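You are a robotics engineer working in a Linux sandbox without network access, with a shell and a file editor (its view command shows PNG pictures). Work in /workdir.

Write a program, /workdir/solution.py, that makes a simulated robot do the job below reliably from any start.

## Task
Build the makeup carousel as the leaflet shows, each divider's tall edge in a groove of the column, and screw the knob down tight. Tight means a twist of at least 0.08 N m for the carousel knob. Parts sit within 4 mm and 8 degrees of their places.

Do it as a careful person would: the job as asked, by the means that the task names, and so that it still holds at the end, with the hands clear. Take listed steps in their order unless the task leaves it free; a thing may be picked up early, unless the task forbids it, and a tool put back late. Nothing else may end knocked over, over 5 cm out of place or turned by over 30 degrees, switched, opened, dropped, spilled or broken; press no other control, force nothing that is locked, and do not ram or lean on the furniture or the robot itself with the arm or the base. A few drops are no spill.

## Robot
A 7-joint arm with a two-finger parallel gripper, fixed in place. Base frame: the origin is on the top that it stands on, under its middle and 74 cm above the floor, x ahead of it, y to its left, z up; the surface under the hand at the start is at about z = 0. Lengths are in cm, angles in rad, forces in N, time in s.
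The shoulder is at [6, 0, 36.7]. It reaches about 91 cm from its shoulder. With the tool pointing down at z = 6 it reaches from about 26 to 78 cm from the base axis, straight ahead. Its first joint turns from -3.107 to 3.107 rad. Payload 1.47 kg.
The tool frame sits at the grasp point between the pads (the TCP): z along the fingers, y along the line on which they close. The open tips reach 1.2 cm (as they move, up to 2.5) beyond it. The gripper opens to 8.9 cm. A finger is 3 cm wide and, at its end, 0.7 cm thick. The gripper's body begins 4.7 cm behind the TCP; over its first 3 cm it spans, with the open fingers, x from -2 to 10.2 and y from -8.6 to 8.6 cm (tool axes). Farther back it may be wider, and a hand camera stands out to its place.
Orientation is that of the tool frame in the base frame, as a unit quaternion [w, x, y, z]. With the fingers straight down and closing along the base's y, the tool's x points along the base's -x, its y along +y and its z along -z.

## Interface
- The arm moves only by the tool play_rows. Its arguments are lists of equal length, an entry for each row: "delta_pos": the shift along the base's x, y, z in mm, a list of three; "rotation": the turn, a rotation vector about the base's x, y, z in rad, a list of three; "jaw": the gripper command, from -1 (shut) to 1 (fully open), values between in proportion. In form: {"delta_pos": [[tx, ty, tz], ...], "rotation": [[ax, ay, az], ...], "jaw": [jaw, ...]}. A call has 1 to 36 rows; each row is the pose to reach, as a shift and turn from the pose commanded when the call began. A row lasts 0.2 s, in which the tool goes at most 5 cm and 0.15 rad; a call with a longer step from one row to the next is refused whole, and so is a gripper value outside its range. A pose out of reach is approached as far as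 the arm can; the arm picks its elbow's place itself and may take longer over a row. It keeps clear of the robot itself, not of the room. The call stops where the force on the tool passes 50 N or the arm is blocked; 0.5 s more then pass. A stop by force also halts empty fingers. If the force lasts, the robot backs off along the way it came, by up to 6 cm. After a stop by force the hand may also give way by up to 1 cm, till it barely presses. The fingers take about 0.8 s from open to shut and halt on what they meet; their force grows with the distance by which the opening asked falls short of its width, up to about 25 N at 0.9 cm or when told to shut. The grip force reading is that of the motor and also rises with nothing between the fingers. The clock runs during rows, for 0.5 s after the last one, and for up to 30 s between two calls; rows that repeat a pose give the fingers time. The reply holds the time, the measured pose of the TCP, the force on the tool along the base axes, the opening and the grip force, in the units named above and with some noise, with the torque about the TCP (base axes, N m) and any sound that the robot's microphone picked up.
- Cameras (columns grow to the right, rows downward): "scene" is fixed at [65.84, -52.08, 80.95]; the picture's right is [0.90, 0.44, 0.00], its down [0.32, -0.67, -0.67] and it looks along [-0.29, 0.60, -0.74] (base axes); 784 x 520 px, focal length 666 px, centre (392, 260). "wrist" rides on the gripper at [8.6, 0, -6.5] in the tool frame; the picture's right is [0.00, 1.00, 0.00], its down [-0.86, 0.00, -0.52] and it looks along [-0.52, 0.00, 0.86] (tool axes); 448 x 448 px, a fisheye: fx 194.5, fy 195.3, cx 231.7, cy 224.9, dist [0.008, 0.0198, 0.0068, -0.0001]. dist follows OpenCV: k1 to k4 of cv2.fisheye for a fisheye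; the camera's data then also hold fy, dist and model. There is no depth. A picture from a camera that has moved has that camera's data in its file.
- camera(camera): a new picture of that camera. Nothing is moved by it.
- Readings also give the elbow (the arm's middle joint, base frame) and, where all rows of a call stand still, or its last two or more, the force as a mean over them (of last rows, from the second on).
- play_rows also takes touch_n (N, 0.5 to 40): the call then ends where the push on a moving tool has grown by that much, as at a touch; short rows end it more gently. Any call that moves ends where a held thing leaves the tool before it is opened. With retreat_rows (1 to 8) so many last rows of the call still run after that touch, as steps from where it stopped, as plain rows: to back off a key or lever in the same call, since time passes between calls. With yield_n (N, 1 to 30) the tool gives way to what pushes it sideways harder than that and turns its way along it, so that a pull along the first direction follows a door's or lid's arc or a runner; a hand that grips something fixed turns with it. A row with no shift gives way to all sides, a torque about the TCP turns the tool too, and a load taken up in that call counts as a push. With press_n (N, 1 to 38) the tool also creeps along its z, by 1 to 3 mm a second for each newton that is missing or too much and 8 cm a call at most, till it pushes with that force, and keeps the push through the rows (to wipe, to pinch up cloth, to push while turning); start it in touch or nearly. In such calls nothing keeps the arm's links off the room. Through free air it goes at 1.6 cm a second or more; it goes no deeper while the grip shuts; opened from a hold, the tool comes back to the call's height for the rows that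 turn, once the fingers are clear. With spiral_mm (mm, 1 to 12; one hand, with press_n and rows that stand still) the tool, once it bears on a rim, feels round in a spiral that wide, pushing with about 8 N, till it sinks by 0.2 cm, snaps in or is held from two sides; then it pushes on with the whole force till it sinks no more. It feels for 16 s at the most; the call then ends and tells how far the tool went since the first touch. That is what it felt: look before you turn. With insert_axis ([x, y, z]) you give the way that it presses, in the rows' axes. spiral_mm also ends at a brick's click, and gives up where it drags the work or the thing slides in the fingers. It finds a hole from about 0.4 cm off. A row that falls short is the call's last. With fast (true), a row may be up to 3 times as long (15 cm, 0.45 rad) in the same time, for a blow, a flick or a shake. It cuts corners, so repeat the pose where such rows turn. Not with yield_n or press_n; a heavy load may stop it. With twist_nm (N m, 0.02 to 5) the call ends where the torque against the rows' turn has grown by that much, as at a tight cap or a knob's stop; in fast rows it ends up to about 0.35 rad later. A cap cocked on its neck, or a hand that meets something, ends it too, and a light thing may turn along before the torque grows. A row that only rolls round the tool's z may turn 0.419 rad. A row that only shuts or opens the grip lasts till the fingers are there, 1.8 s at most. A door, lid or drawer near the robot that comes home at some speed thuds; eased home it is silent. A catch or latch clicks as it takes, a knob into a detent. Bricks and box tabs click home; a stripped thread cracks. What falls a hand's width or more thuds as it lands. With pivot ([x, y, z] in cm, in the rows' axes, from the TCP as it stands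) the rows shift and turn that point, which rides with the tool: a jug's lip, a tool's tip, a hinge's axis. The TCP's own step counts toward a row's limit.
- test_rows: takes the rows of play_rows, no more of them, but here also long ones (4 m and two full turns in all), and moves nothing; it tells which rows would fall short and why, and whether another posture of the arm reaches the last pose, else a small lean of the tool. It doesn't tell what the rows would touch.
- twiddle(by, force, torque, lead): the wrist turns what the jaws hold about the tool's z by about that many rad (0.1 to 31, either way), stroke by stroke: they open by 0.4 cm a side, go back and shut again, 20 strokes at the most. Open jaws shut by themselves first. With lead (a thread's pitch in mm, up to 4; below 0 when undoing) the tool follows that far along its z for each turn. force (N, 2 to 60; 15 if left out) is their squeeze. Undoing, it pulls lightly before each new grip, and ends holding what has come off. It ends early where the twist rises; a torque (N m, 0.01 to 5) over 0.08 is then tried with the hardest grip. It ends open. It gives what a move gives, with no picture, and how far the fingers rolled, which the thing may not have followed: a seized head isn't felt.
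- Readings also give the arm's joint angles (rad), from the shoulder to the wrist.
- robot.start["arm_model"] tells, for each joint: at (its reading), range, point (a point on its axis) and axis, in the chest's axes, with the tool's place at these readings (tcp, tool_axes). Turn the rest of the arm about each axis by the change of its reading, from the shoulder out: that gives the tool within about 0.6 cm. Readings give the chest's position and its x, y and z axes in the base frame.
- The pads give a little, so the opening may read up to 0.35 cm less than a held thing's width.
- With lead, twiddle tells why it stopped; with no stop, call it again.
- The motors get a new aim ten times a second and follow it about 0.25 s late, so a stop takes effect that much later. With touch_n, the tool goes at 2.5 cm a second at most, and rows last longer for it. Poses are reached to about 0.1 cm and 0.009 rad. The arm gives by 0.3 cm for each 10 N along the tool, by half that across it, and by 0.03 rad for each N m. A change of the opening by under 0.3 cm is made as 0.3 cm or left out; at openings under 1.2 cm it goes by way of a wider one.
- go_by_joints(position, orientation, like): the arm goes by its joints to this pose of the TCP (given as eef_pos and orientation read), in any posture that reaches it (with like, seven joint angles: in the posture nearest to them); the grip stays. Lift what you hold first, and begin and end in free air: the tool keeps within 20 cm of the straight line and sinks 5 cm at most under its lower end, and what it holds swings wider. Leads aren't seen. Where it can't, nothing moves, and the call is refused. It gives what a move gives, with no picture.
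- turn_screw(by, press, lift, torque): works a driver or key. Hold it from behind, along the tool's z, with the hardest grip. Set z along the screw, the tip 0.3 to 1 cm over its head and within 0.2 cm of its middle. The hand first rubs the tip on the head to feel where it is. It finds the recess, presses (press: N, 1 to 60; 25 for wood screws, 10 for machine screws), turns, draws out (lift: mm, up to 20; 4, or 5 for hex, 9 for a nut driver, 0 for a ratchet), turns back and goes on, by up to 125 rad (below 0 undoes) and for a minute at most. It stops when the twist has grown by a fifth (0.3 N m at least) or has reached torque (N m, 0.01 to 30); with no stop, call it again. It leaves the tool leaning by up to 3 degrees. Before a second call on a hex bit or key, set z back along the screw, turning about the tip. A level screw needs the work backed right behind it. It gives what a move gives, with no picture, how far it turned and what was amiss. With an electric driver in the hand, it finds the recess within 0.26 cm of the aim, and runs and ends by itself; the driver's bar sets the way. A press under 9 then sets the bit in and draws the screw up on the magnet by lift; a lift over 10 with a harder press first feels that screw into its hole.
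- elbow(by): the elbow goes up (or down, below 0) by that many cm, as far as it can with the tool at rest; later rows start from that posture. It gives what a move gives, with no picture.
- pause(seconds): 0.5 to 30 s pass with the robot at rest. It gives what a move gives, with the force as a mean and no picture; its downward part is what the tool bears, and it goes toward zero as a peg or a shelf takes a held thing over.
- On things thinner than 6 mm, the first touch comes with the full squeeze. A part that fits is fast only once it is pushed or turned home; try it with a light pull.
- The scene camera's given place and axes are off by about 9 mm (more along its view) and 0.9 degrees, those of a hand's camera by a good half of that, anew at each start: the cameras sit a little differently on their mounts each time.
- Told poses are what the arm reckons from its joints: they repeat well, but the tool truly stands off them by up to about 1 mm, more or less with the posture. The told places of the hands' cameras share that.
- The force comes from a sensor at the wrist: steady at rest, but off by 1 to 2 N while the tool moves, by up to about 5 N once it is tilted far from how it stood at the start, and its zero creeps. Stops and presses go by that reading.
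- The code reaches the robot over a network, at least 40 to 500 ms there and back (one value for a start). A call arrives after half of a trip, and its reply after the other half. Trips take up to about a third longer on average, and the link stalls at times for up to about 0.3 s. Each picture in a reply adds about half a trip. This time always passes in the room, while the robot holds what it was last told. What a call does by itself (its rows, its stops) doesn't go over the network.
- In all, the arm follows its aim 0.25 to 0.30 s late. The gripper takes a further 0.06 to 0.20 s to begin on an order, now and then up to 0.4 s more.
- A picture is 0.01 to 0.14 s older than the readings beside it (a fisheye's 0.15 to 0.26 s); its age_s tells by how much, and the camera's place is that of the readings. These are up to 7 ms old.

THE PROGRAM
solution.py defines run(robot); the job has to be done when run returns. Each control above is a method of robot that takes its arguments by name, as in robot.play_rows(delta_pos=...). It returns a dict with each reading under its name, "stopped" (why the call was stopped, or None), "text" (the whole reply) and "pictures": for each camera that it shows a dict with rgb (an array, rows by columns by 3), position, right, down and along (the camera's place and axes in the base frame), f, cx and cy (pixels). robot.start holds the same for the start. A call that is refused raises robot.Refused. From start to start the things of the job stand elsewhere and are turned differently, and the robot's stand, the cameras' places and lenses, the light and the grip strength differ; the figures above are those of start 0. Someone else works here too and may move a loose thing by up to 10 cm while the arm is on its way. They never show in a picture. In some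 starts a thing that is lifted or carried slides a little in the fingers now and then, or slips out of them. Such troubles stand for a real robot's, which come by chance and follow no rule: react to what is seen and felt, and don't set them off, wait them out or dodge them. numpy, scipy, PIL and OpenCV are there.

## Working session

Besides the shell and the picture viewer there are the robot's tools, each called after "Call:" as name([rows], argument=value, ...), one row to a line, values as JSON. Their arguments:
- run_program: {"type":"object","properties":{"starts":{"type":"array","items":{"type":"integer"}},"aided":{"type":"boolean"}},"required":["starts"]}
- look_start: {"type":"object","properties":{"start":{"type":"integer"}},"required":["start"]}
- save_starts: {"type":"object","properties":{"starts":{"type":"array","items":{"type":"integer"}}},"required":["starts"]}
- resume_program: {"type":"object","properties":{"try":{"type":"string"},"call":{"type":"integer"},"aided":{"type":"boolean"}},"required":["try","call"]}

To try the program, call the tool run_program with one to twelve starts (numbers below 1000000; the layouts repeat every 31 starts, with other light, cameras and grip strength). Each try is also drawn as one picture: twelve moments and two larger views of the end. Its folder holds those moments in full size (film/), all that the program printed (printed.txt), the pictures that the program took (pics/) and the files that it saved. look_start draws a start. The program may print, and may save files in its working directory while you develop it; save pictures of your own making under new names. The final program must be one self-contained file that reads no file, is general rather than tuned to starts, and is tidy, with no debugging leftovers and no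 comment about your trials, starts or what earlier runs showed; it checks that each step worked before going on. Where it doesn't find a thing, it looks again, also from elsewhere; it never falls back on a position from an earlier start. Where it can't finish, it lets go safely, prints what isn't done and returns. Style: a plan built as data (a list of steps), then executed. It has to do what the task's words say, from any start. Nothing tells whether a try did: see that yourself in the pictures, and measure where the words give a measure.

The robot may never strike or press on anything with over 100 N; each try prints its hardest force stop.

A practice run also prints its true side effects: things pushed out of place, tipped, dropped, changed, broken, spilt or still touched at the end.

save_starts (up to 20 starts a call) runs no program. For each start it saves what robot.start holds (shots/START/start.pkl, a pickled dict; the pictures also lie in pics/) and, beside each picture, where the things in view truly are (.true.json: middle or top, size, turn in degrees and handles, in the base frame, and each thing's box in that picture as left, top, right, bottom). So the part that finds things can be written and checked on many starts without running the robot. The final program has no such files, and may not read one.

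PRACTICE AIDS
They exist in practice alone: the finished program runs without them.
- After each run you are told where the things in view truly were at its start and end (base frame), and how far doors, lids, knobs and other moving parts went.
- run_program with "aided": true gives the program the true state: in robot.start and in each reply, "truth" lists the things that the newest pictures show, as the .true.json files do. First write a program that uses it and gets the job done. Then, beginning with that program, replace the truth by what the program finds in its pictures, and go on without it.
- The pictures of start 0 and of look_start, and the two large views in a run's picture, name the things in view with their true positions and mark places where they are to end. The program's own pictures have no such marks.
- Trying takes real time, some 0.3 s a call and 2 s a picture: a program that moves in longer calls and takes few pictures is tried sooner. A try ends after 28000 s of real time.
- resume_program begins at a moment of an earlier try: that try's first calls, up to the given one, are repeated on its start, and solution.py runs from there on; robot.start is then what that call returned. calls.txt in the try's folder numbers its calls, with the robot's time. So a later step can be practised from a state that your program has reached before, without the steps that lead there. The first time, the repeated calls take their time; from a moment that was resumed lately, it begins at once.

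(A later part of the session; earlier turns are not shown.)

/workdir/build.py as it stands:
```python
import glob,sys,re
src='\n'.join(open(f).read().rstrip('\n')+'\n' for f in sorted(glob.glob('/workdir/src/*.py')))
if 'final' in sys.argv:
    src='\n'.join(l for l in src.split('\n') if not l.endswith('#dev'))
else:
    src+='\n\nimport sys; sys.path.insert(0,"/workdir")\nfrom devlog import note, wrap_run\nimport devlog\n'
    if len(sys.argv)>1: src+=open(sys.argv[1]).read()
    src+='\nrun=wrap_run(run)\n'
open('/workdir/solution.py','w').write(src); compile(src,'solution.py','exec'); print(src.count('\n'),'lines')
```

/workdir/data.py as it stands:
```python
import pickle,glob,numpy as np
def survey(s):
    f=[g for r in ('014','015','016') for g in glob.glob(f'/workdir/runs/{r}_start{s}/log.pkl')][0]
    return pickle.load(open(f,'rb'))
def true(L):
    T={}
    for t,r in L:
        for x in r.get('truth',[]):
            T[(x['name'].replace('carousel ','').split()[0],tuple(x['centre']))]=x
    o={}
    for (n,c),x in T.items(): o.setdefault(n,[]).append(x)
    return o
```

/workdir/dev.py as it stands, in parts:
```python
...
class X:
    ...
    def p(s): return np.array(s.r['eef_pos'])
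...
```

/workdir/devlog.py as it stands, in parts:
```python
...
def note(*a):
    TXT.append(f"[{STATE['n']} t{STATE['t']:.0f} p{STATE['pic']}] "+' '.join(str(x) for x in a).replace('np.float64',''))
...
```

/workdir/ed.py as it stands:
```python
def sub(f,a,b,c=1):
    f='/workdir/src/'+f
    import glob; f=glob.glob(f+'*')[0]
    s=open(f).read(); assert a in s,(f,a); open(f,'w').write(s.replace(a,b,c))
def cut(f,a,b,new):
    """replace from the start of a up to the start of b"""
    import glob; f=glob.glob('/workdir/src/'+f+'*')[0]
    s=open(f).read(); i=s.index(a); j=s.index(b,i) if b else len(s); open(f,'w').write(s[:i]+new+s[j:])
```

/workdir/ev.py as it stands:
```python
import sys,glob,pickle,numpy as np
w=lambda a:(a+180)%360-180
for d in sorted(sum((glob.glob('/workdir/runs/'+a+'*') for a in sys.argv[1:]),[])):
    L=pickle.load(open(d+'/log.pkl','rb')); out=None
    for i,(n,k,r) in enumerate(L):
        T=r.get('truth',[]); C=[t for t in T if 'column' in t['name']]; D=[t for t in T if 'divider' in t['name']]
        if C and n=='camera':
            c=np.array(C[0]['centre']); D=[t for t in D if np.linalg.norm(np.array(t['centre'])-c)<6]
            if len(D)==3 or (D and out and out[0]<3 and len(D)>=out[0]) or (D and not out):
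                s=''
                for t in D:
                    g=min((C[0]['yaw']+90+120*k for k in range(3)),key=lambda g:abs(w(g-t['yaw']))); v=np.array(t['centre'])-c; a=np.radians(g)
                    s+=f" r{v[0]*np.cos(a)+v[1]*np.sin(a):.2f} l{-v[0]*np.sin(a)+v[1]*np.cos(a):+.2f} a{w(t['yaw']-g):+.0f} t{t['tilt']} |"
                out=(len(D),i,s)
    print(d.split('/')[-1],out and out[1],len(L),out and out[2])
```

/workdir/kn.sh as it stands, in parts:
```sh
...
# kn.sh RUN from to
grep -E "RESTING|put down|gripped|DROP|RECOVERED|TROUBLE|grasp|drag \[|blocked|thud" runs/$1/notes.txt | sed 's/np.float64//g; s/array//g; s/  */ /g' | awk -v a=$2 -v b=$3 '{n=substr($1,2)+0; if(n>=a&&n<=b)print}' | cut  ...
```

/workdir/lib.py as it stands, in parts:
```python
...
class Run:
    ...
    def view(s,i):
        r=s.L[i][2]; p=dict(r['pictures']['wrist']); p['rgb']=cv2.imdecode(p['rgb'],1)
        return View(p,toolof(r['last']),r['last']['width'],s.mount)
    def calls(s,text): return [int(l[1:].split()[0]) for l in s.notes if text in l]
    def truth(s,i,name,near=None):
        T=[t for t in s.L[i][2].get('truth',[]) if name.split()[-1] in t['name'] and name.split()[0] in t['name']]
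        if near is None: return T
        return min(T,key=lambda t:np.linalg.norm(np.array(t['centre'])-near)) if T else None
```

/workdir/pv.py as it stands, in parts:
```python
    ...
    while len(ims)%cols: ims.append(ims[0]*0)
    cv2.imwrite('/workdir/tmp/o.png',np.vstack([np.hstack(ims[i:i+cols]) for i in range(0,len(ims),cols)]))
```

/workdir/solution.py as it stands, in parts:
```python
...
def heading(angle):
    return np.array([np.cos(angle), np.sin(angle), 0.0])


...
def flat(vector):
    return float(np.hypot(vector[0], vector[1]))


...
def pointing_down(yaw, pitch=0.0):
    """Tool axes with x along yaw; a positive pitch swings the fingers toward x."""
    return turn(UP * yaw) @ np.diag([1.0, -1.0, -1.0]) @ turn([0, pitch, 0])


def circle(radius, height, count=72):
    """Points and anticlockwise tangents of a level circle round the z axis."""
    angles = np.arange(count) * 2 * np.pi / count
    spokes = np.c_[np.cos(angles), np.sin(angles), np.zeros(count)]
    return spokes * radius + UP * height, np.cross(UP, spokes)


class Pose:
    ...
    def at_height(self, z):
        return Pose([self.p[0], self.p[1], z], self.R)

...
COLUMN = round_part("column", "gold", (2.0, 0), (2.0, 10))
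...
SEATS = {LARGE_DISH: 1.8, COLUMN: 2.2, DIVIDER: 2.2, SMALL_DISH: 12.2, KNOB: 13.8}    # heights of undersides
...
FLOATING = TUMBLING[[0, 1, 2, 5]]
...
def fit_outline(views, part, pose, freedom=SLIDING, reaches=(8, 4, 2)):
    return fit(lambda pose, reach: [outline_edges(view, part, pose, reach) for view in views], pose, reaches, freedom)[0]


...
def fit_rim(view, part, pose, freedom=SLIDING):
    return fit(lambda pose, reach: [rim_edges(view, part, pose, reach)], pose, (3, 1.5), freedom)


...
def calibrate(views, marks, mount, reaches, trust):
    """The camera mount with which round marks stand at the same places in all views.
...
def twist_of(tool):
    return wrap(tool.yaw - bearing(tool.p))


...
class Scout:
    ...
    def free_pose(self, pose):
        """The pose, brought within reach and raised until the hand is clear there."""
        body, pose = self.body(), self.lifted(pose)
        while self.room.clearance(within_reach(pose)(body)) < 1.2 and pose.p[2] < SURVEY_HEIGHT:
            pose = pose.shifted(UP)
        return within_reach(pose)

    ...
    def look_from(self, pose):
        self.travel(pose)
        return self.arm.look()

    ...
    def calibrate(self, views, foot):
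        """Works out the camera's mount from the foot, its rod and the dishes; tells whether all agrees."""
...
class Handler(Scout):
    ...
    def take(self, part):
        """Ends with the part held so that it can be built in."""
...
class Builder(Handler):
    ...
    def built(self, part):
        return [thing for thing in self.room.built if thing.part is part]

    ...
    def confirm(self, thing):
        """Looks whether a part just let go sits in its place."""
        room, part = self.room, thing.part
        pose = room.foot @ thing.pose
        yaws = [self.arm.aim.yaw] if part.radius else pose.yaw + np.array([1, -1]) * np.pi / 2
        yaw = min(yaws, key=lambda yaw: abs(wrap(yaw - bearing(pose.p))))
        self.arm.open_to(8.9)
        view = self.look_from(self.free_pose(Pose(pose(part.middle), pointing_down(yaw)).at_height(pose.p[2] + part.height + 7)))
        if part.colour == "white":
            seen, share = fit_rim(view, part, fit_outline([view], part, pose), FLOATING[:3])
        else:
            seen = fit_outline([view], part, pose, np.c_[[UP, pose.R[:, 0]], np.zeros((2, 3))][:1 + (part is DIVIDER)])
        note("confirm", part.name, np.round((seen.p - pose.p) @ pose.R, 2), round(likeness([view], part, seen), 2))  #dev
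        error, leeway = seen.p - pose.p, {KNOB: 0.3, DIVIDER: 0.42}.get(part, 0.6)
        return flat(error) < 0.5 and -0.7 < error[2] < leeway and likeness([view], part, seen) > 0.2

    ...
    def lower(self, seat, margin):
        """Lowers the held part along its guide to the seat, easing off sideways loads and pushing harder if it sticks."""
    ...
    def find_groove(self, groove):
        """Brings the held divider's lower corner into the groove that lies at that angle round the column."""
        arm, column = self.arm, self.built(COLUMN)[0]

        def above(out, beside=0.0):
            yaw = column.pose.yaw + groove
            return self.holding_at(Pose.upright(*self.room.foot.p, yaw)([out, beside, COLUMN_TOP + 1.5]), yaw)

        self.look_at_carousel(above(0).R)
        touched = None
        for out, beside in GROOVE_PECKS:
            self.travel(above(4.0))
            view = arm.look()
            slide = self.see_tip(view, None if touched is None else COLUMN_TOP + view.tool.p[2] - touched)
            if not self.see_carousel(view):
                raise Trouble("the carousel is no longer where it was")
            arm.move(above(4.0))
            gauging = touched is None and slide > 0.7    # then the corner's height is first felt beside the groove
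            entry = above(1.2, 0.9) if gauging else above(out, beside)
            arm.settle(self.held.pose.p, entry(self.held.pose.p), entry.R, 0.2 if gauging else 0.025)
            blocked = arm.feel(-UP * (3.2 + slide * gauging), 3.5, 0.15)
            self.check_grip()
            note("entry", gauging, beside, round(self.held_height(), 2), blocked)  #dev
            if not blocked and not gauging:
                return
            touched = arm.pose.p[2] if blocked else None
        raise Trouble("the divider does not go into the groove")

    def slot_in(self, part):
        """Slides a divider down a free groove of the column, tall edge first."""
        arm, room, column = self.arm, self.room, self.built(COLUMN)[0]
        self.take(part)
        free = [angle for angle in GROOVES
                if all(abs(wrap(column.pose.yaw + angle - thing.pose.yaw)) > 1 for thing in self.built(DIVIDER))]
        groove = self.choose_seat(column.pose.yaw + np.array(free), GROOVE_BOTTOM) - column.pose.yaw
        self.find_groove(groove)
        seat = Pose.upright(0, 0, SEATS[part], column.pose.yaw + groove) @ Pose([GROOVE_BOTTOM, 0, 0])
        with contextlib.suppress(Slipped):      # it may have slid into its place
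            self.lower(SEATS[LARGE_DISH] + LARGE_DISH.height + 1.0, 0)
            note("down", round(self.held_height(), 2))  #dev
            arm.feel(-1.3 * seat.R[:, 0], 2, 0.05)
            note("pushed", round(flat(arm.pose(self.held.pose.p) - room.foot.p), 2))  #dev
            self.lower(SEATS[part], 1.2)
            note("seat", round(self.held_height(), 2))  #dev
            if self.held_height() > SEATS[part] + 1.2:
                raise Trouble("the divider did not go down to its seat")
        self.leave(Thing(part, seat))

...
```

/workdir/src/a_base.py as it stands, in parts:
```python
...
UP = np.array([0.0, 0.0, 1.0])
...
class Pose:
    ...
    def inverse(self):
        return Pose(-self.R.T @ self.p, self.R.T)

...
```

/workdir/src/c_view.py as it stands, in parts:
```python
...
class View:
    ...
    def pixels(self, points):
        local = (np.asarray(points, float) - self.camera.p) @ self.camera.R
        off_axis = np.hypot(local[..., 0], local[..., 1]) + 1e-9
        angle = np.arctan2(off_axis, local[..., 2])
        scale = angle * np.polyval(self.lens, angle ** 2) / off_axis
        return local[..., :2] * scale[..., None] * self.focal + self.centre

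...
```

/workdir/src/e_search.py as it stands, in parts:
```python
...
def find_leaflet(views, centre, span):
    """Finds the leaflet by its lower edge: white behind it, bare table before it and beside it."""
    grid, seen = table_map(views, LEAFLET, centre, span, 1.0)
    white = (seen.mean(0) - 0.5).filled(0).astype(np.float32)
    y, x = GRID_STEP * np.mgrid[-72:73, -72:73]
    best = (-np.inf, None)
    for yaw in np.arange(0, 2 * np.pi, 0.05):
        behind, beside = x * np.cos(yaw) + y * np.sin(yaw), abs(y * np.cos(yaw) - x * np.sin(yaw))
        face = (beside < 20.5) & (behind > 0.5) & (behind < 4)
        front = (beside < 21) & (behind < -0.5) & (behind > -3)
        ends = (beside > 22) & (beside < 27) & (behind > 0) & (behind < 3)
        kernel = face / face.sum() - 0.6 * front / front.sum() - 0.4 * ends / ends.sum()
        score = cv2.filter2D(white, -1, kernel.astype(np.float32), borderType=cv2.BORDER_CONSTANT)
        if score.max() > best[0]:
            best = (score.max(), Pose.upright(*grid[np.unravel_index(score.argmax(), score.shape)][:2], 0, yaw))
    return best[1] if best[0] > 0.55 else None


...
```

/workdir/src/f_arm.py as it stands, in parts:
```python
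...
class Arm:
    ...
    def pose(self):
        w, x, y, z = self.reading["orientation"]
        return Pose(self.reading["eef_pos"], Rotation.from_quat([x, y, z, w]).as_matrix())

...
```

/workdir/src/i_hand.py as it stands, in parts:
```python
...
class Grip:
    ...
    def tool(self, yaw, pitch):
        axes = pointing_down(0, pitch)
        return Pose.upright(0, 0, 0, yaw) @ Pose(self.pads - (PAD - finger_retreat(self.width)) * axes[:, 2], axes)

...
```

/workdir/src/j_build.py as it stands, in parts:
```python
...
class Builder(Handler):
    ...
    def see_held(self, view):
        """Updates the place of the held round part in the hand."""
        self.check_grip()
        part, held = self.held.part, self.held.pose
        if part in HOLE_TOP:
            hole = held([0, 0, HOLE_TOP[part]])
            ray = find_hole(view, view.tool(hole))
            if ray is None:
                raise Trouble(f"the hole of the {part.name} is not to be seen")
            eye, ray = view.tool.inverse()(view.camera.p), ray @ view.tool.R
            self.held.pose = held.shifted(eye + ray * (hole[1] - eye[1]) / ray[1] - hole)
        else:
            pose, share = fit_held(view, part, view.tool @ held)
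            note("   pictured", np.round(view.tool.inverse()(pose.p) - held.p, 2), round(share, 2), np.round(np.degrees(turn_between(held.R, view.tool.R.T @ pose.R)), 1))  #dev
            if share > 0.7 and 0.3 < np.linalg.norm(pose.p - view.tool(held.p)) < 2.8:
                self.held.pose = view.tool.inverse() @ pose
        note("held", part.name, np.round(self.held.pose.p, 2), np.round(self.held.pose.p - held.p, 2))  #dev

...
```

Call:
run_program(starts=[137,140,142,144,145,146,148,149,151,152,153,154], aided=true)

```text
start 137: the program ran to its end; ended at 863 s after 331 calls; force stops 0; side effects: none; picture: runs/043_start137/film.png
truly, at the start (base frame, cm): carousel foot middle [19.0, 39.8, 7.1], turned -87.0 degrees; large carousel dish middle [27.5, 60.7, 1.4], turned 94.0 degrees; grooved column middle [46.4, 56.4, 5.0], turned -120.0 degrees; carousel divider middle [23.0, 26.3, 5.4], turned -150.0 degrees; carousel divider middle [25.5, 22.0, 5.4], turned -150.0 degrees; carousel divider middle [28.0, 17.7, 5.4], turned -150.0 degrees; small carousel dish middle [44.8, 3.9, 1.2], turned 87.0 degrees; carousel knob middle [36.4, 34.6, 1.7], turned 14.0 degrees; slotted block middle [25.5, 22.0, 1.1], turned -60.0 degrees; leaflet middle [65.4, 36.7, 13.3], turned -88.0 degrees
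truly, at the end (base frame, cm): large carousel dish middle [19.0, 39.7, 3.2], turned 98.0 degrees; carousel divider middle [16.7, 44.2, 7.0], turned 117.0 degrees; small carousel dish middle [19.0, 39.8, 13.4], turned 150.0 degrees; carousel knob middle [19.0, 39.8, 14.7], turned 85.0 degrees; slotted block middle [25.5, 22.0, 1.1], turned -60.0 degrees
put the small dish over the rod: the small dish was no longer where it had been
The carousel is built and its knob is tight.

start 140: the program ran to its end; ended at 786 s after 322 calls; force stops 0; side effects: none; picture: runs/043_start140/film.png
truly, at the start (base frame, cm): carousel foot middle [52.0, 5.1, 7.1], turned -111.0 degrees; large carousel dish middle [23.7, 13.2, 1.4], turned 147.0 degrees; grooved column middle [30.9, 28.6, 5.0], turned -157.0 degrees; carousel divider middle [47.5, -20.4, 5.4], turned -134.0 degrees; carousel divider middle [51.1, -23.9, 5.4], turned -134.0 degrees; carousel divider middle [54.7, -27.3, 5.4], turned -134.0 degrees; small carousel dish middle [72.6, -11.3, 1.2], turned 177.0 degrees; carousel knob middle [34.1, 2.3, 1.7], turned 100.0 degrees; slotted block middle [51.1, -23.9, 1.1], turned -44.0 degrees
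truly, at the end (base frame, cm): large carousel dish middle [52.1, 5.1, 3.2], turned 99.0 degrees; carousel divider middle [47.3, 3.2, 7.0], turned -157.0 degrees; carousel divider middle [55.8, 1.9, 7.0], turned -40.0 degrees; small carousel dish middle [52.1, 5.1, 13.4], turned -175.0 degrees; carousel knob middle [52.0, 5.1, 14.7], turned -41.0 degrees; leaflet middle [69.2, 23.9, 13.3], turned -45.0 degrees; slotted block middle [51.1, -23.9, 1.1], turned -44.0 degrees
put the large dish over the rod: the large dish was no longer where it had been
The carousel is built and its knob is tight.

start 142: the program ran to its end; ended at 636 s after 276 calls; force stops 0; side effects: none; picture: runs/043_start142/film.png
truly, at the start (base frame, cm): carousel foot middle [54.5, 1.3, 7.1], turned 42.0 degrees; large carousel dish middle [28.8, 5.9, 1.4], turned 145.0 degrees; grooved column middle [41.6, 29.5, 5.0], turned -101.0 degrees; carousel divider middle [47.3, -12.0, 5.4], turned -137.0 degrees; carousel divider middle [50.7, -15.7, 5.4], turned -137.0 degrees; carousel divider middle [54.1, -19.3, 5.4], turned -137.0 degrees; small carousel dish middle [73.1, -15.2, 1.2], turned -92.0 degrees; carousel knob middle [37.1, -12.9, 1.7], turned 27.0 degrees; slotted block middle [50.7, -15.7, 1.1], turned -47.0 degrees
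truly, at the end (base frame, cm): large carousel dish middle [54.6, 1.3, 3.2], turned -162.0 degrees; carousel divider middle [49.5, 1.1, 7.0], turned -178.0 degrees; carousel divider middle [57.2, -3.0, 7.0], turned -58.0 degrees; small carousel dish middle [54.5, 1.2, 13.4], turned -84.0 degrees; carousel knob middle [54.5, 1.3, 14.7], turned 50.0 degrees; slotted block middle [50.7, -15.8, 1.1], turned -47.0 degrees; leaflet middle [74.7, 18.4, 13.3], turned -46.0 degrees
The carousel is built and its knob is tight.

start 144: the program ran to its end; ended at 659 s after 288 calls; force stops 0; side effects: none; picture: runs/043_start144/film.png
truly, at the start (base frame, cm): carousel foot middle [53.3, 4.1, 7.1], turned 142.0 degrees; large carousel dish middle [24.0, 12.9, 1.4], turned 146.0 degrees; grooved column middle [38.2, -1.2, 5.0], turned 32.0 degrees; carousel divider middle [53.1, -17.9, 5.4], turned -125.0 degrees; carousel divider middle [57.2, -20.8, 5.4], turned -125.0 degrees; carousel divider middle [61.3, -23.7, 5.4], turned -125.0 degrees; small carousel dish middle [70.8, -12.5, 1.2], turned -98.0 degrees; carousel knob middle [30.3, -3.9, 1.7], turned -11.0 degrees; slotted block middle [57.2, -20.8, 1.1], turned -35.0 degrees
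truly, at the end (base frame, cm): large carousel dish middle [53.2, 4.1, 3.2], turned 73.0 degrees; grooved column middle [53.2, 4.1, 7.2], turned 78.0 degrees; carousel divider middle [48.3, 5.2, 7.0], turned 167.0 degrees; carousel divider middle [54.8, -0.7, 7.0], turned -72.0 degrees; carousel divider middle [56.5, 7.9, 7.0], turned 49.0 degrees; small carousel dish middle [53.2, 4.1, 13.4], turned -86.0 degrees; carousel knob middle [53.3, 4.1, 14.7], turned 6.0 degrees; leaflet middle [61.9, 27.9, 13.3], turned -42.0 degrees; slotted block middle [57.2, -20.8, 1.1], turned -35.0 degrees
The carousel is built and its knob is tight.

start 145: the program ran to its end; ended at 738 s after 288 calls; force stops 0; side effects: none; picture: runs/043_start145/film.png
truly, at the start (base frame, cm): carousel foot middle [52.6, -17.3, 7.1], turned 74.0 degrees; large carousel dish middle [28.3, -10.7, 1.4], turned 156.0 degrees; grooved column middle [43.0, 11.5, 5.0], turned -143.0 degrees; carousel divider middle [72.5, -7.9, 5.4], turned -111.0 degrees; carousel divider middle [77.2, -9.7, 5.4], turned -111.0 degrees; carousel divider middle [81.8, -11.5, 5.4], turned -111.0 degrees; small carousel dish middle [77.2, 6.2, 1.2], turned -62.0 degrees; carousel knob middle [57.9, 7.3, 1.7], turned -45.0 degrees; leaflet middle [49.7, 26.3, 13.3], turned 0.0 degrees
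truly, at the end (base frame, cm): large carousel dish middle [52.6, -17.4, 3.2], turned 159.0 degrees; carousel divider middle [52.0, -22.3, 7.0], turned -96.0 degrees; carousel divider middle [57.0, -15.1, 7.0], turned 26.0 degrees; small carousel dish middle [52.6, -17.3, 13.4], turned -80.0 degrees; carousel knob middle [52.6, -17.3, 14.7], turned -81.0 degrees; slotted block middle [73.5, -8.3, 1.1], turned -21.0 degrees
The carousel is built and its knob is tight.

start 146: the program ran to its end; ended at 745 s after 331 calls; force stops 0; side effects: none; picture: runs/043_start146/film.png
truly, at the start (base frame, cm): carousel foot middle [56.0, -4.6, 7.1], turned -23.0 degrees; large carousel dish middle [37.0, 10.6, 1.4], turned 132.0 degrees; grooved column middle [50.7, 17.4, 5.0], turned -87.0 degrees; carousel divider middle [66.4, -21.4, 5.4], turned -171.0 degrees; carousel divider middle [67.2, -26.4, 5.4], turned -171.0 degrees; carousel divider middle [67.9, -31.3, 5.4], turned -171.0 degrees; small carousel dish middle [82.1, -18.0, 1.2], turned -59.0 degrees; carousel knob middle [48.5, -24.8, 1.7], turned -105.0 degrees; leaflet middle [69.6, 20.4, 13.3], turned -49.0 degrees
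truly, at the end (base frame, cm): large carousel dish middle [55.9, -4.6, 3.2], turned 145.0 degrees; carousel divider middle [51.3, -2.7, 7.0], turned 157.0 degrees; carousel divider middle [56.6, -9.6, 7.0], turned -82.0 degrees; carousel divider middle [59.9, -1.5, 7.0], turned 38.0 degrees; small carousel dish middle [56.0, -4.6, 13.4], turned -56.0 degrees; carousel knob middle [56.0, -4.6, 14.7], turned -76.0 degrees; leaflet middle [69.6, 20.4, 13.3], turned -49.0 degrees; slotted block middle [67.2, -26.4, 1.1], turned -81.0 degrees
put the large dish over the rod: the large dish was no longer where it had been
The carousel is built and its knob is tight.

start 148: the program ran to its end; ended at 842 s after 324 calls; force stops 0; side effects: none; picture: runs/043_start148/film.png
truly, at the start (base frame, cm): carousel foot middle [50.2, 6.8, 7.1], turned -16.0 degrees; large carousel dish middle [26.0, 16.2, 1.4], turned 144.0 degrees; grooved column middle [44.7, 27.5, 5.0], turned -23.0 degrees; carousel divider middle [52.4, -14.8, 5.4], turned -172.0 degrees; carousel divider middle [53.2, -19.8, 5.4], turned -172.0 degrees; carousel divider middle [53.9, -24.7, 5.4], turned -172.0 degrees; small carousel dish middle [68.6, -4.6, 1.2], turned 91.0 degrees; carousel knob middle [31.4, -7.2, 1.7], turned 131.0 degrees; slotted block middle [53.2, -19.8, 1.1], turned -82.0 degrees
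truly, at the end (base frame, cm): large carousel dish middle [50.2, 6.9, 3.2], turned 116.0 degrees; carousel divider middle [54.3, 4.0, 7.0], turned -34.0 degrees; small carousel dish middle [50.1, 6.8, 13.4], turned 99.0 degrees; carousel knob middle [50.2, 6.8, 14.7], turned 160.0 degrees; leaflet middle [64.7, 29.0, 13.3], turned -45.0 degrees; slotted block middle [53.2, -19.8, 1.1], turned -82.0 degrees
put the column over the rod: the column did not go down to its seat
The carousel is built and its knob is tight.

start 149: the program ran to its end; ended at 702 s after 300 calls; force stops 0; side effects: none; picture: runs/043_start149/film.png
truly, at the start (base frame, cm): carousel foot middle [35.5, 34.1, 7.1], turned 39.0 degrees; large carousel dish middle [29.0, 7.5, 1.4], turned -168.0 degrees; grooved column middle [29.2, 51.5, 5.0], turned -140.0 degrees; carousel divider middle [54.2, 38.6, 5.4], turned -22.0 degrees; carousel divider middle [56.1, 43.2, 5.4], turned -22.0 degrees; carousel divider middle [57.9, 47.9, 5.4], turned -22.0 degrees; small carousel dish middle [44.9, 52.8, 1.2], turned 129.0 degrees; carousel knob middle [43.7, 21.7, 1.7], turned 77.0 degrees; leaflet middle [11.4, 55.1, 13.3], turned 45.0 degrees
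truly, at the end (base frame, cm): large carousel dish middle [35.6, 34.1, 3.2], turned -174.0 degrees; carousel divider middle [31.3, 31.3, 7.0], turned -148.0 degrees; carousel divider middle [40.0, 31.8, 7.0], turned -27.0 degrees; carousel divider middle [35.1, 39.0, 7.0], turned 95.0 degrees; small carousel dish middle [35.5, 34.0, 13.4], turned 124.0 degrees; carousel knob middle [35.5, 34.0, 14.7], turned -157.0 degrees; leaflet middle [11.4, 55.1, 13.3], turned 45.0 degrees; slotted block middle [56.1, 43.3, 1.1], turned 68.0 degrees
The carousel is built and its knob is tight.

start 151: the program ran to its end; ended at 785 s after 310 calls; force stops 0; side effects: none; picture: runs/043_start151/film.png
truly, at the start (base frame, cm): carousel foot middle [44.6, -1.0, 7.1], turned 90.0 degrees; large carousel dish middle [26.9, 19.2, 1.4], turned 121.0 degrees; grooved column middle [58.1, 12.7, 5.0], turned -148.0 degrees; carousel divider middle [51.1, -20.0, 5.4], turned -158.0 degrees; carousel divider middle [53.0, -24.6, 5.4], turned -158.0 degrees; carousel divider middle [54.9, -29.2, 5.4], turned -158.0 degrees; small carousel dish middle [63.9, -13.3, 1.2], turned 140.0 degrees; carousel knob middle [48.3, 21.6, 1.7], turned 137.0 degrees; slotted block middle [53.0, -24.6, 1.1], turned -68.0 degrees; leaflet middle [70.8, 21.5, 13.3], turned -48.0 degrees
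truly, at the end (base frame, cm): large carousel dish middle [54.0, 0.9, 3.2], turned 31.0 degrees; carousel divider middle [49.1, -0.7, 7.0], turned -162.0 degrees; carousel divider middle [57.5, -2.7, 7.0], turned -45.0 degrees; small carousel dish middle [54.0, 0.8, 13.4], turned 132.0 degrees; carousel knob middle [53.9, 0.8, 14.7], turned -110.0 degrees; leaflet middle [70.8, 21.5, 13.3], turned -48.0 degrees; slotted block middle [53.0, -24.6, 1.1], turned -68.0 degrees
The carousel is built and its knob is tight.

start 152: the program ran to its end; ended at 798 s after 343 calls; force stops 0; side effects: none; picture: runs/043_start152/film.png
truly, at the start (base frame, cm): carousel foot middle [27.6, 53.2, 7.1], turned 70.0 degrees; large carousel dish middle [21.6, 75.9, 1.4], turned 90.0 degrees; grooved column middle [42.2, 61.0, 5.0], turned 12.0 degrees; carousel divider middle [22.6, 36.6, 5.4], turned -166.0 degrees; carousel divider middle [23.8, 31.8, 5.4], turned -166.0 degrees; carousel divider middle [25.0, 26.9, 5.4], turned -166.0 degrees; small carousel dish middle [40.8, 20.9, 1.2], turned -167.0 degrees; carousel knob middle [12.6, 61.7, 1.7], turned -33.0 degrees; slotted block middle [23.8, 31.8, 1.1], turned -76.0 degrees
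truly, at the end (base frame, cm): large carousel dish middle [27.7, 53.2, 3.2], turned -143.0 degrees; carousel divider middle [25.8, 57.8, 7.0], turned 112.0 degrees; carousel divider middle [24.5, 49.2, 7.0], turned -130.0 degrees; small carousel dish middle [27.7, 53.2, 13.4], turned -111.0 degrees; carousel knob middle [27.6, 53.2, 14.7], turned -81.0 degrees; slotted block middle [23.8, 31.9, 1.1], turned -76.0 degrees; leaflet middle [61.5, 53.2, 13.3], turned -90.0 degrees
put the small dish over the rod: the small dish was no longer where it had been
put the small dish over the rod: the small dish was no longer where it had been
The carousel is built and its knob is tight.

start 153: the program ran to its end; ended at 713 s after 302 calls; force stops 0; side effects: none; picture: runs/043_start153/film.png
truly, at the start (base frame, cm): carousel foot middle [42.4, 25.3, 7.1], turned 132.0 degrees; large carousel dish middle [30.8, 0.5, 1.4], turned -163.0 degrees; grooved column middle [28.0, 32.0, 5.0], turned -32.0 degrees; carousel divider middle [62.2, 29.9, 5.4], turned -48.0 degrees; carousel divider middle [65.9, 33.2, 5.4], turned -48.0 degrees; carousel divider middle [69.6, 36.6, 5.4], turned -48.0 degrees; small carousel dish middle [54.8, 46.8, 1.2], turned 4.0 degrees; carousel knob middle [20.8, 26.4, 1.7], turned -115.0 degrees
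truly, at the end (base frame, cm): large carousel dish middle [42.4, 25.4, 3.2], turned -120.0 degrees; grooved column middle [42.3, 25.2, 7.2], turned -10.0 degrees; carousel divider middle [46.2, 21.9, 7.0], turned -41.0 degrees; carousel divider middle [43.2, 30.2, 7.0], turned 80.0 degrees; small carousel dish middle [42.4, 25.3, 13.4], turned -4.0 degrees; carousel knob middle [42.4, 25.3, 14.7], turned -65.0 degrees; leaflet middle [20.9, 47.7, 13.3], turned 49.0 degrees
The carousel is built and its knob is tight.

start 154: the program ran to its end; ended at 908 s after 368 calls; force stops 0; side effects: none; picture: runs/043_start154/film.png
truly, at the start (base frame, cm): carousel foot middle [37.7, 8.0, 7.1], turned 160.0 degrees; large carousel dish middle [15.8, 21.8, 1.4], turned 134.0 degrees; grooved column middle [33.7, 39.3, 5.0], turned 57.0 degrees; carousel divider middle [35.9, -18.1, 5.4], turned -141.0 degrees; carousel divider middle [39.1, -22.0, 5.4], turned -141.0 degrees; carousel divider middle [42.2, -25.9, 5.4], turned -141.0 degrees; small carousel dish middle [56.3, -9.6, 1.2], turned 66.0 degrees; carousel knob middle [45.8, 19.4, 1.7], turned -81.0 degrees; leaflet middle [58.6, 27.5, 13.3], turned -45.0 degrees
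truly, at the end (base frame, cm): large carousel dish middle [37.6, 8.1, 3.2], turned 0.0 degrees; carousel divider middle [33.4, 5.4, 7.0], turned -148.0 degrees; carousel divider middle [42.0, 5.5, 7.0], turned -30.0 degrees; small carousel dish middle [37.6, 8.1, 13.4], turned 85.0 degrees; carousel knob middle [37.7, 8.0, 14.7], turned -30.0 degrees; slotted block middle [39.1, -22.0, 1.1], turned -51.0 degrees; leaflet middle [58.6, 27.5, 13.3], turned -45.0 degrees
put the large dish over the rod: the knob was no longer where it had been
The carousel is built and its knob is tight.
```

```bash
cd /workdir; grep -l leant runs/043*/notes.txt; python ev.py 041 043 2>&1 | cut -c1-150 | tail -26; grep -B12 -A14 "TROUBLE the column did not" runs/043_start148/notes.txt | sed 's/np.float64//g; s/np.float32//g' | cut -c1-140
```

```text
041_start124 470 471  r5.00 l+0.13 a+3 t0 | r5.15 l+0.17 a+2 t0 | r4.97 l+0.01 a-1 t0 |
041_start125 310 311  r5.00 l-0.06 a+1 t0 | r5.05 l-0.01 a+0 t0 | r4.94 l-0.11 a-2 t0 |
041_start127 663 664  r4.94 l+0.00 a+1 t0 | r5.01 l+0.12 a+2 t0 | r5.06 l+0.05 a+1 t0 |
041_start128 263 336  r5.00 l-0.08 a-1 t0 | r5.08 l-0.07 a-2 t0 | r5.03 l-0.00 a-1 t0 |
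041_start129 309 310  r5.07 l-0.18 a-2 t0 | r4.92 l-0.13 a-1 t0 | r5.02 l+0.03 a-1 t0 |
041_start130 400 401  r5.04 l-0.07 a-2 t0 | r5.10 l-0.09 a-1 t0 | r4.95 l-0.03 a+0 t0 |
041_start131 333 334  r5.05 l-0.12 a-2 t0 | r5.01 l-0.09 a-1 t0 | r4.92 l-0.03 a-1 t0 |
041_start133 319 320  r5.01 l-0.04 a+0 t0 | r5.05 l-0.06 a+0 t0 | r4.96 l+0.05 a-1 t0 |
041_start135 284 285  r5.00 l-0.15 a-2 t0 | r5.02 l-0.05 a-1 t0 | r5.00 l+0.04 a+0 t0 |
041_start136 489 490  r2.64 l+4.27 a+58 t0 | r2.49 l-4.41 a-60 t0 | r2.53 l+4.26 a+60 t0 |
041_start138 284 285  r5.03 l-0.25 a-3 t0 | r4.97 l-0.09 a-2 t0 | r4.99 l+0.11 a+0 t0 |
041_start139 372 373  r4.98 l+0.14 a+2 t0 | r5.06 l+0.04 a+1 t0 | r4.96 l+0.02 a+1 t0 |
043_start137 328 332  r5.05 l+0.01 a+0 t0 | r5.01 l-0.04 a-1 t0 | r5.02 l-0.20 a-3 t0 |
043_start140 322 323  r5.07 l+0.18 a+3 t0 | r5.05 l+0.18 a+3 t0 | r4.97 l-0.01 a+0 t0 |
043_start142 276 277  r5.00 l-0.07 a+0 t0 | r4.99 l+0.06 a+0 t0 | r5.05 l+0.08 a+0 t0 |
043_start144 288 289  r5.02 l-0.06 a-1 t0 | r5.06 l+0.04 a+0 t0 | r5.03 l+0.09 a+1 t0 |
043_start145 288 289  r4.99 l-0.25 a-3 t0 | r5.02 l-0.15 a-2 t0 | r5.01 l+0.00 a+0 t0 |
043_start146 331 332  r4.98 l-0.04 a-1 t0 | r5.05 l-0.00 a+0 t0 | r5.06 l-0.02 a+0 t0 |
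043_start148 324 325  r5.01 l+0.00 a+0 t0 | r5.11 l+0.06 a+1 t0 | r4.96 l-0.03 a+0 t0 |
043_start149 300 301  r4.99 l-0.20 a-3 t0 | r5.01 l-0.09 a-2 t0 | r5.02 l-0.04 a+0 t0 |
043_start151 269 311  r5.03 l+0.12 a+3 t0 | r5.02 l+0.12 a+2 t0 | r5.02 l-0.02 a-1 t0 |
043_start152 343 344  r5.03 l-0.09 a+0 t0 | r5.06 l-0.10 a-2 t0 | r4.98 l-0.04 a-2 t0 |
043_start153 302 303  r4.96 l-0.10 a-2 t0 | r5.11 l-0.02 a-1 t0 | r5.08 l-0.02 a+0 t0 |
043_start154 368 369  r4.99 l+0.24 a+2 t0 | r5.00 l+0.10 a+1 t0 | r5.11 l-0.05 a+0 t0 |
[82 t189 p18] gripped 3.97 [ 0.05 -0.05 -0.01]
[83 t192 p18] draw out 0.0 0.0
[86 t199 p19] carousel large dish [-0.09  0.04  0.1 ] 1.0 0.95
[86 t199 p19]    tip [ 0.06 -0.05  0.  ] 1.0
[86 t199 p19]    pictured [-0.02 -0.08 -0.05] 0.92 [ 0.4 -0.3 -0. ]
[86 t199 p19] held column [-0.08  0.    9.38] [0. 0. 0.]
[86 t199 p19]    TRUE-EST column [ 0.02 -0.07 -0.03] tilt 0
[89 t203 p20]    pictured [ 0.08 -0.06 -0.5 ] 0.97 [ 0.1 -6.2  0. ]
[89 t203 p20] held column [ 0.   -0.06  8.88] [ 0.08 -0.06 -0.5 ]
[89 t203 p20]    TRUE-EST column [-0.68  0.04  0.41] tilt 0
[93 t212 p20] entry [0. 0. 0.] 13.26
[94 t215 p20] seat 12.88 [ 0.3 -1.   8.1]
[94 t215 p20] TROUBLE the column did not go down to its seat
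[95 t217 p20] STEP put the column over the rod
[95 t217 p20] spot [32.6 19.5  9.1] 12.9 0.0
[98 t235 p20] put down [32.67 19.53  0.52] [-0.095 -0.047  0.994]
[101 t239 p20] grasp column 2.83 (0, 0, 8.1) 0.0 True False twist -1.04
[105 t244 p21] examine column [ 0.04 -0.11 -0.  ] 0.88
[105 t244 p21]    exact [32.7  19.45  0.  ] [-0.01  0.02  0.  ] 0.97
[109 t251 p22] hover [-0.07  0.09  0.  ] 0.8
[111 t258 p22] gripped 3.97 [-0.02 -0.06  0.02]
[112 t260 p22] draw out 0.0 0.0
[115 t267 p23] carousel large dish [ 0.03 -0.01  0.09] 1.0 0.96
[115 t267 p23]    tip [ 0.05 -0.07  0.  ] 1.0
[115 t267 p23]    pictured [ 0.02 -0.   -0.05] 0.91 [ 0.1 -0.1 -0. ]
[115 t267 p23] held column [-0.03 -0.    9.41] [0. 0. 0.]
[115 t267 p23]    TRUE-EST column [-0.07 -0.01 -0.01] tilt 0
```

```bash
cd /workdir && python - <<'E'
from ed import *
sub('j_','''            if share > 0.7 and 0.3 < np.linalg.norm(pose.p - view.tool(held.p)) < 2.8:
''','''            risen = pose.p[2] - (view.tool @ self.grasp.tool.inverse()).p[2]
            if share > 0.7 and risen < 0.25 and 0.3 < np.linalg.norm(pose.p - view.tool(held.p)) < 2.8:
''')
E
cat > t.tmp.py <<'E'
from lib import *
import glob,os,sys
ims=[]
for name in ['041_start136','034_start0','034_start12','034_start21','034_start25','034_start26','034_start29']:
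    R=Run(name); got={}
    for i in R.calls('examine column')+R.calls('    column ['):
        v=R.view(i); T=R.truth(i,'column',v.tool.p)
        if not T or 20<T['tilt']<160: continue
        k=(T['tilt']>90,T['centre'][2]>6)
        if k in got: continue
        got[k]=1
        c=np.round(v.pixels(np.array(T['centre'])+5*UP)).astype(int)
        if c.min()<40 or c.max()>405: continue
        im=cv2.resize(v.rgb[c[1]-38:c[1]+38,c[0]-38:c[0]+38].astype(np.uint8)[...,::-1],(200,200),interpolation=cv2.INTER_CUBIC)
        cv2.putText(im,f"{name[-3:]}:{i} t{T['tilt']}",(2,12),0,.45,(0,255,0)); ims.append(im)
while len(ims)%6: ims.append(ims[0]*0)
cv2.imwrite('tmp/o.png',np.vstack([np.hstack(ims[i:i+6]) for i in range(0,len(ims),6)]))
E
python t.tmp.py
```

```text
(no output)
```

View /workdir/tmp/o.png

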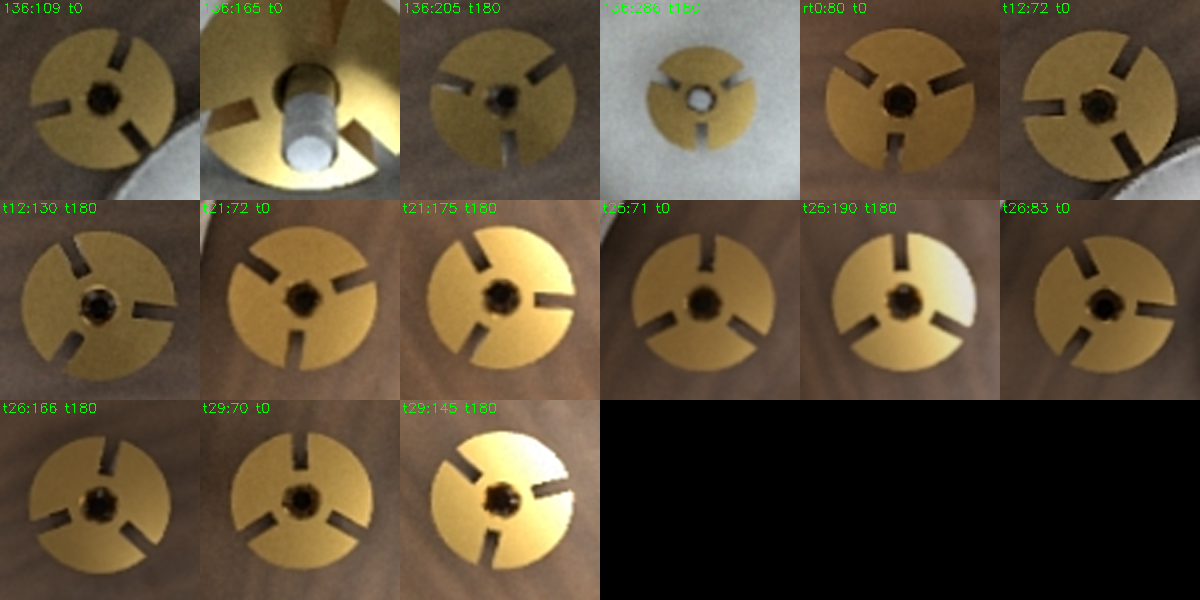

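```bash
cd /workdir && python - <<'E'
from lib import *
import glob,os,collections
for d in sorted(glob.glob('runs/043*'))[:12]:
    R=Run(os.path.basename(d)); T=[r for n,k,r in R.L if n=='twiddle']
    print(d[-3:],len(T),(T[-1]['stopped'] or '')[:150])
print(T[-1]['text'][:700])
E
python build.py final; python - <<'E'
import ast,re
src=open('/workdir/solution.py').read(); t=ast.parse(src)
names=[n.name for n in ast.walk(t) if isinstance(n,(ast.FunctionDef,ast.ClassDef))]+[x.id for n in t.body if isinstance(n,ast.Assign) for g in n.targets for x in ast.walk(g) if isinstance(x,ast.Name)]
print('unused:',[n for n in set(names) if len(re.findall(r'\b'+n+r'\b',src))<2 and not n.startswith('__')])
for f in ast.walk(t):
    if isinstance(f,ast.FunctionDef):
        st={x.id for x in ast.walk(f) if isinstance(x,ast.Name) and isinstance(x.ctx,ast.Store)}; ld={x.id for x in ast.walk(f) if isinstance(x,ast.Name) and isinstance(x.ctx,ast.Load)}
        if st-ld-{'_'}: print(f.name,st-ld)
print([l for l in src.split('\n') if len(l)>126])
E
grep -n "#" solution.py | grep -v -- "# --" | cut -c1-150 | sed 's/  */ /g' | awk -F'#' '{print $NF}' | tr '\n' '|'
```

```text
137 3 the twist at the wrist rose to the torque asked for
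140 3 the twist at the wrist rose to the torque asked for
142 3 the twist at the wrist rose to the torque asked for
144 3 the twist at the wrist rose to the torque asked for
145 3 the twist at the wrist rose to the torque asked for
146 3 the twist at the wrist rose to the torque asked for
148 3 the twist at the wrist rose to the torque asked for
149 3 the twist at the wrist rose to the torque asked for
151 3 the twist at the wrist rose to the torque asked for
152 3 the twist at the wrist rose to the torque asked for
153 3 the twist at the wrist rose to the torque asked for
154 3 the twist at the wrist rose to the torque asked for
time_s: 887.8
eef_pos: [37.66, 8.05, 16.8]
orientation: [0.004, -0.509, 0.861, 0.0]
wrist_force: [0.0, 0.3, 0.0]
mean force: [0.08, 0.23, 0.09]
moment: [-0.06, -0.02, 0.0]
width: 4.44
grasp_force: 0.1
joint angles: [-0.538, -0.241, 0.838, 2.747, 0.333, 0.574, 2.08]
elbow: [4.91, 5.18, 66.01]
chest position: [0.01, 0.0, 36.7]
chest axes: [[1.0, 0.0, 0.0], [0.0, 1.0, 0.0], [0.0, 0.0, 1.0]]
fingers rolled: 2.304
strokes: 3
stopped: the twist at the wrist rose to the torque asked for
1902 lines
unused: ['run']
confirm {'share'}
slot_in {'room'}
['        arm.mount, (room.foot, *_), share = calibrate(seen, [(*mark, seen) for mark in marks], arm.mount, (14, 8, 4, 2, 1.5), 0.3)', '            cost = abs(abs(twist_of(tool)) - 1.2) + 0.1 * flat(tool.p - self.arm.aim.p) + self.random.uniform(0, 0.5 * self.misses)', 'ROD_PECKS = [radius * heading(2 * np.pi * k / count) for radius, count in ((0, 1), (0.18, 6), (0.36, 10)) for k in range(count)]', '        view = self.look_from(self.free_pose(Pose(pose(part.middle), pointing_down(yaw)).at_height(pose.p[2] + part.height + 7)))']
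 of its convex hull| of its top edge, if it is round| round one divider| heights of undersides| of the block in which the dividers stand| The gripper's grey body at the picture's lower edge serves as the white reference.| The ways in which a fitted thing may move: rows of a shift and a turn, in the base's axes.| from the shoulder's axis| of the tool's x from the direction away from the base| a press has left the commanded pose elsewhere| with poses relative to the foot| where things have been seen to stand: there is table between them| or it slips between points| the hand travels above this| and what it holds above this| with its pose in the tool's frame| turning a leaning tool would flip the wrist| its ends are alike| from the TCP to the middle of the shut pads| of a divider that is stood against the large dish| whether the part can be built in from this grip| in the part's frame| of the tool when the part is upright| whether the part is built in from it, or put down first| whether the fingertips go right down to what the part lies on| failed attempts at the present step| how far the dividers' block may still be moved| it can climb what it lies on| brings its whole lower edge down, should it have turned in the fingers| of the thread, in mm and N m| from the rod's axis| a slide can't be seen from right over the edge, so a long one is assumed| it may have slid into its place| then the corner's height is first felt beside the groove| it may have slid into its place| the last from a fit that breaks down|
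```

```bash
cd /workdir && python - <<'E'
from ed import *
sub('h_','''        arm.mount, (room.foot, *_), share = calibrate(seen, [(*mark, seen) for mark in marks], arm.mount, (14, 8, 4, 2, 1.5), 0.3)
        note("rough", np.round(arm.mount, 3), share)  #dev
''','''        marks = [(*mark, seen) for mark in marks]
        arm.mount, (room.foot, *_), _ = calibrate(seen, marks, arm.mount, (14, 8, 4, 2, 1.5), 0.3)
''')
sub('i_','''            cost = abs(abs(twist_of(tool)) - 1.2) + 0.1 * flat(tool.p - self.arm.aim.p) + self.random.uniform(0, 0.5 * self.misses)
''','''            cost = abs(abs(twist_of(tool)) - 1.2) + 0.1 * flat(tool.p - self.arm.aim.p)
            cost += self.random.uniform(0, 0.5 * self.misses)
''')
sub('j_','''ROD_PECKS = [radius * heading(2 * np.pi * k / count) for radius, count in ((0, 1), (0.18, 6), (0.36, 10)) for k in range(count)]''',
'''ROD_PECKS = np.vstack([circle(radius, 0, count)[0] for radius, count in ((0, 1), (0.18, 6), (0.36, 10))])''')
sub('j_','''        view = self.look_from(self.free_pose(Pose(pose(part.middle), pointing_down(yaw)).at_height(pose.p[2] + part.height + 7)))
''','''        above = Pose(pose(part.middle), pointing_down(yaw)).at_height(pose.p[2] + part.height + 7)
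        view = self.look_from(self.free_pose(above))
''')
sub('j_',"            seen, share = fit_rim(view, part, fit_outline([view], part, pose), FLOATING[:3])","            seen = fit_rim(view, part, fit_outline([view], part, pose), FLOATING[:3])[0]")
sub('j_',"        arm, room, column = self.arm, self.room, self.built(COLUMN)[0]\n        self.take(part)","        arm, column = self.arm, self.built(COLUMN)[0]\n        self.take(part)")
sub('j_',"- room.foot.p), 2))  #dev\n            self.lower(SEATS[part], 1.2)","- self.room.foot.p), 2))  #dev\n            self.lower(SEATS[part], 1.2)")
E
python build.py final && cp solution.py final_v2.py && python - <<'E'
import solution as S, numpy as np
old=[r*S.heading(2*np.pi*k/c) for r,c in ((0,1),(0.18,6),(0.36,10)) for k in range(c)]
print(np.allclose(old,S.ROD_PECKS))
E
sed -n '/^def run/,$p' solution.py; sed -n '/def slot_in/,/def screw_down/p' solution.py | grep -c room
```

```text
1905 lines
True
def run(robot):
    builder = Builder(robot)
    steps = list(PLAN)
    try:
        builder.get_bearings()
        while steps:
            builder.carry_out(*steps[0])
            steps.pop(0)
    except Exception as trouble:
        builder.give_up()
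        print(f"Stopping because {trouble}. Not done: {'; '.join(title for title, _, _ in steps)}.")
    else:
        print("The carousel is built and its knob is tight.")
0
```

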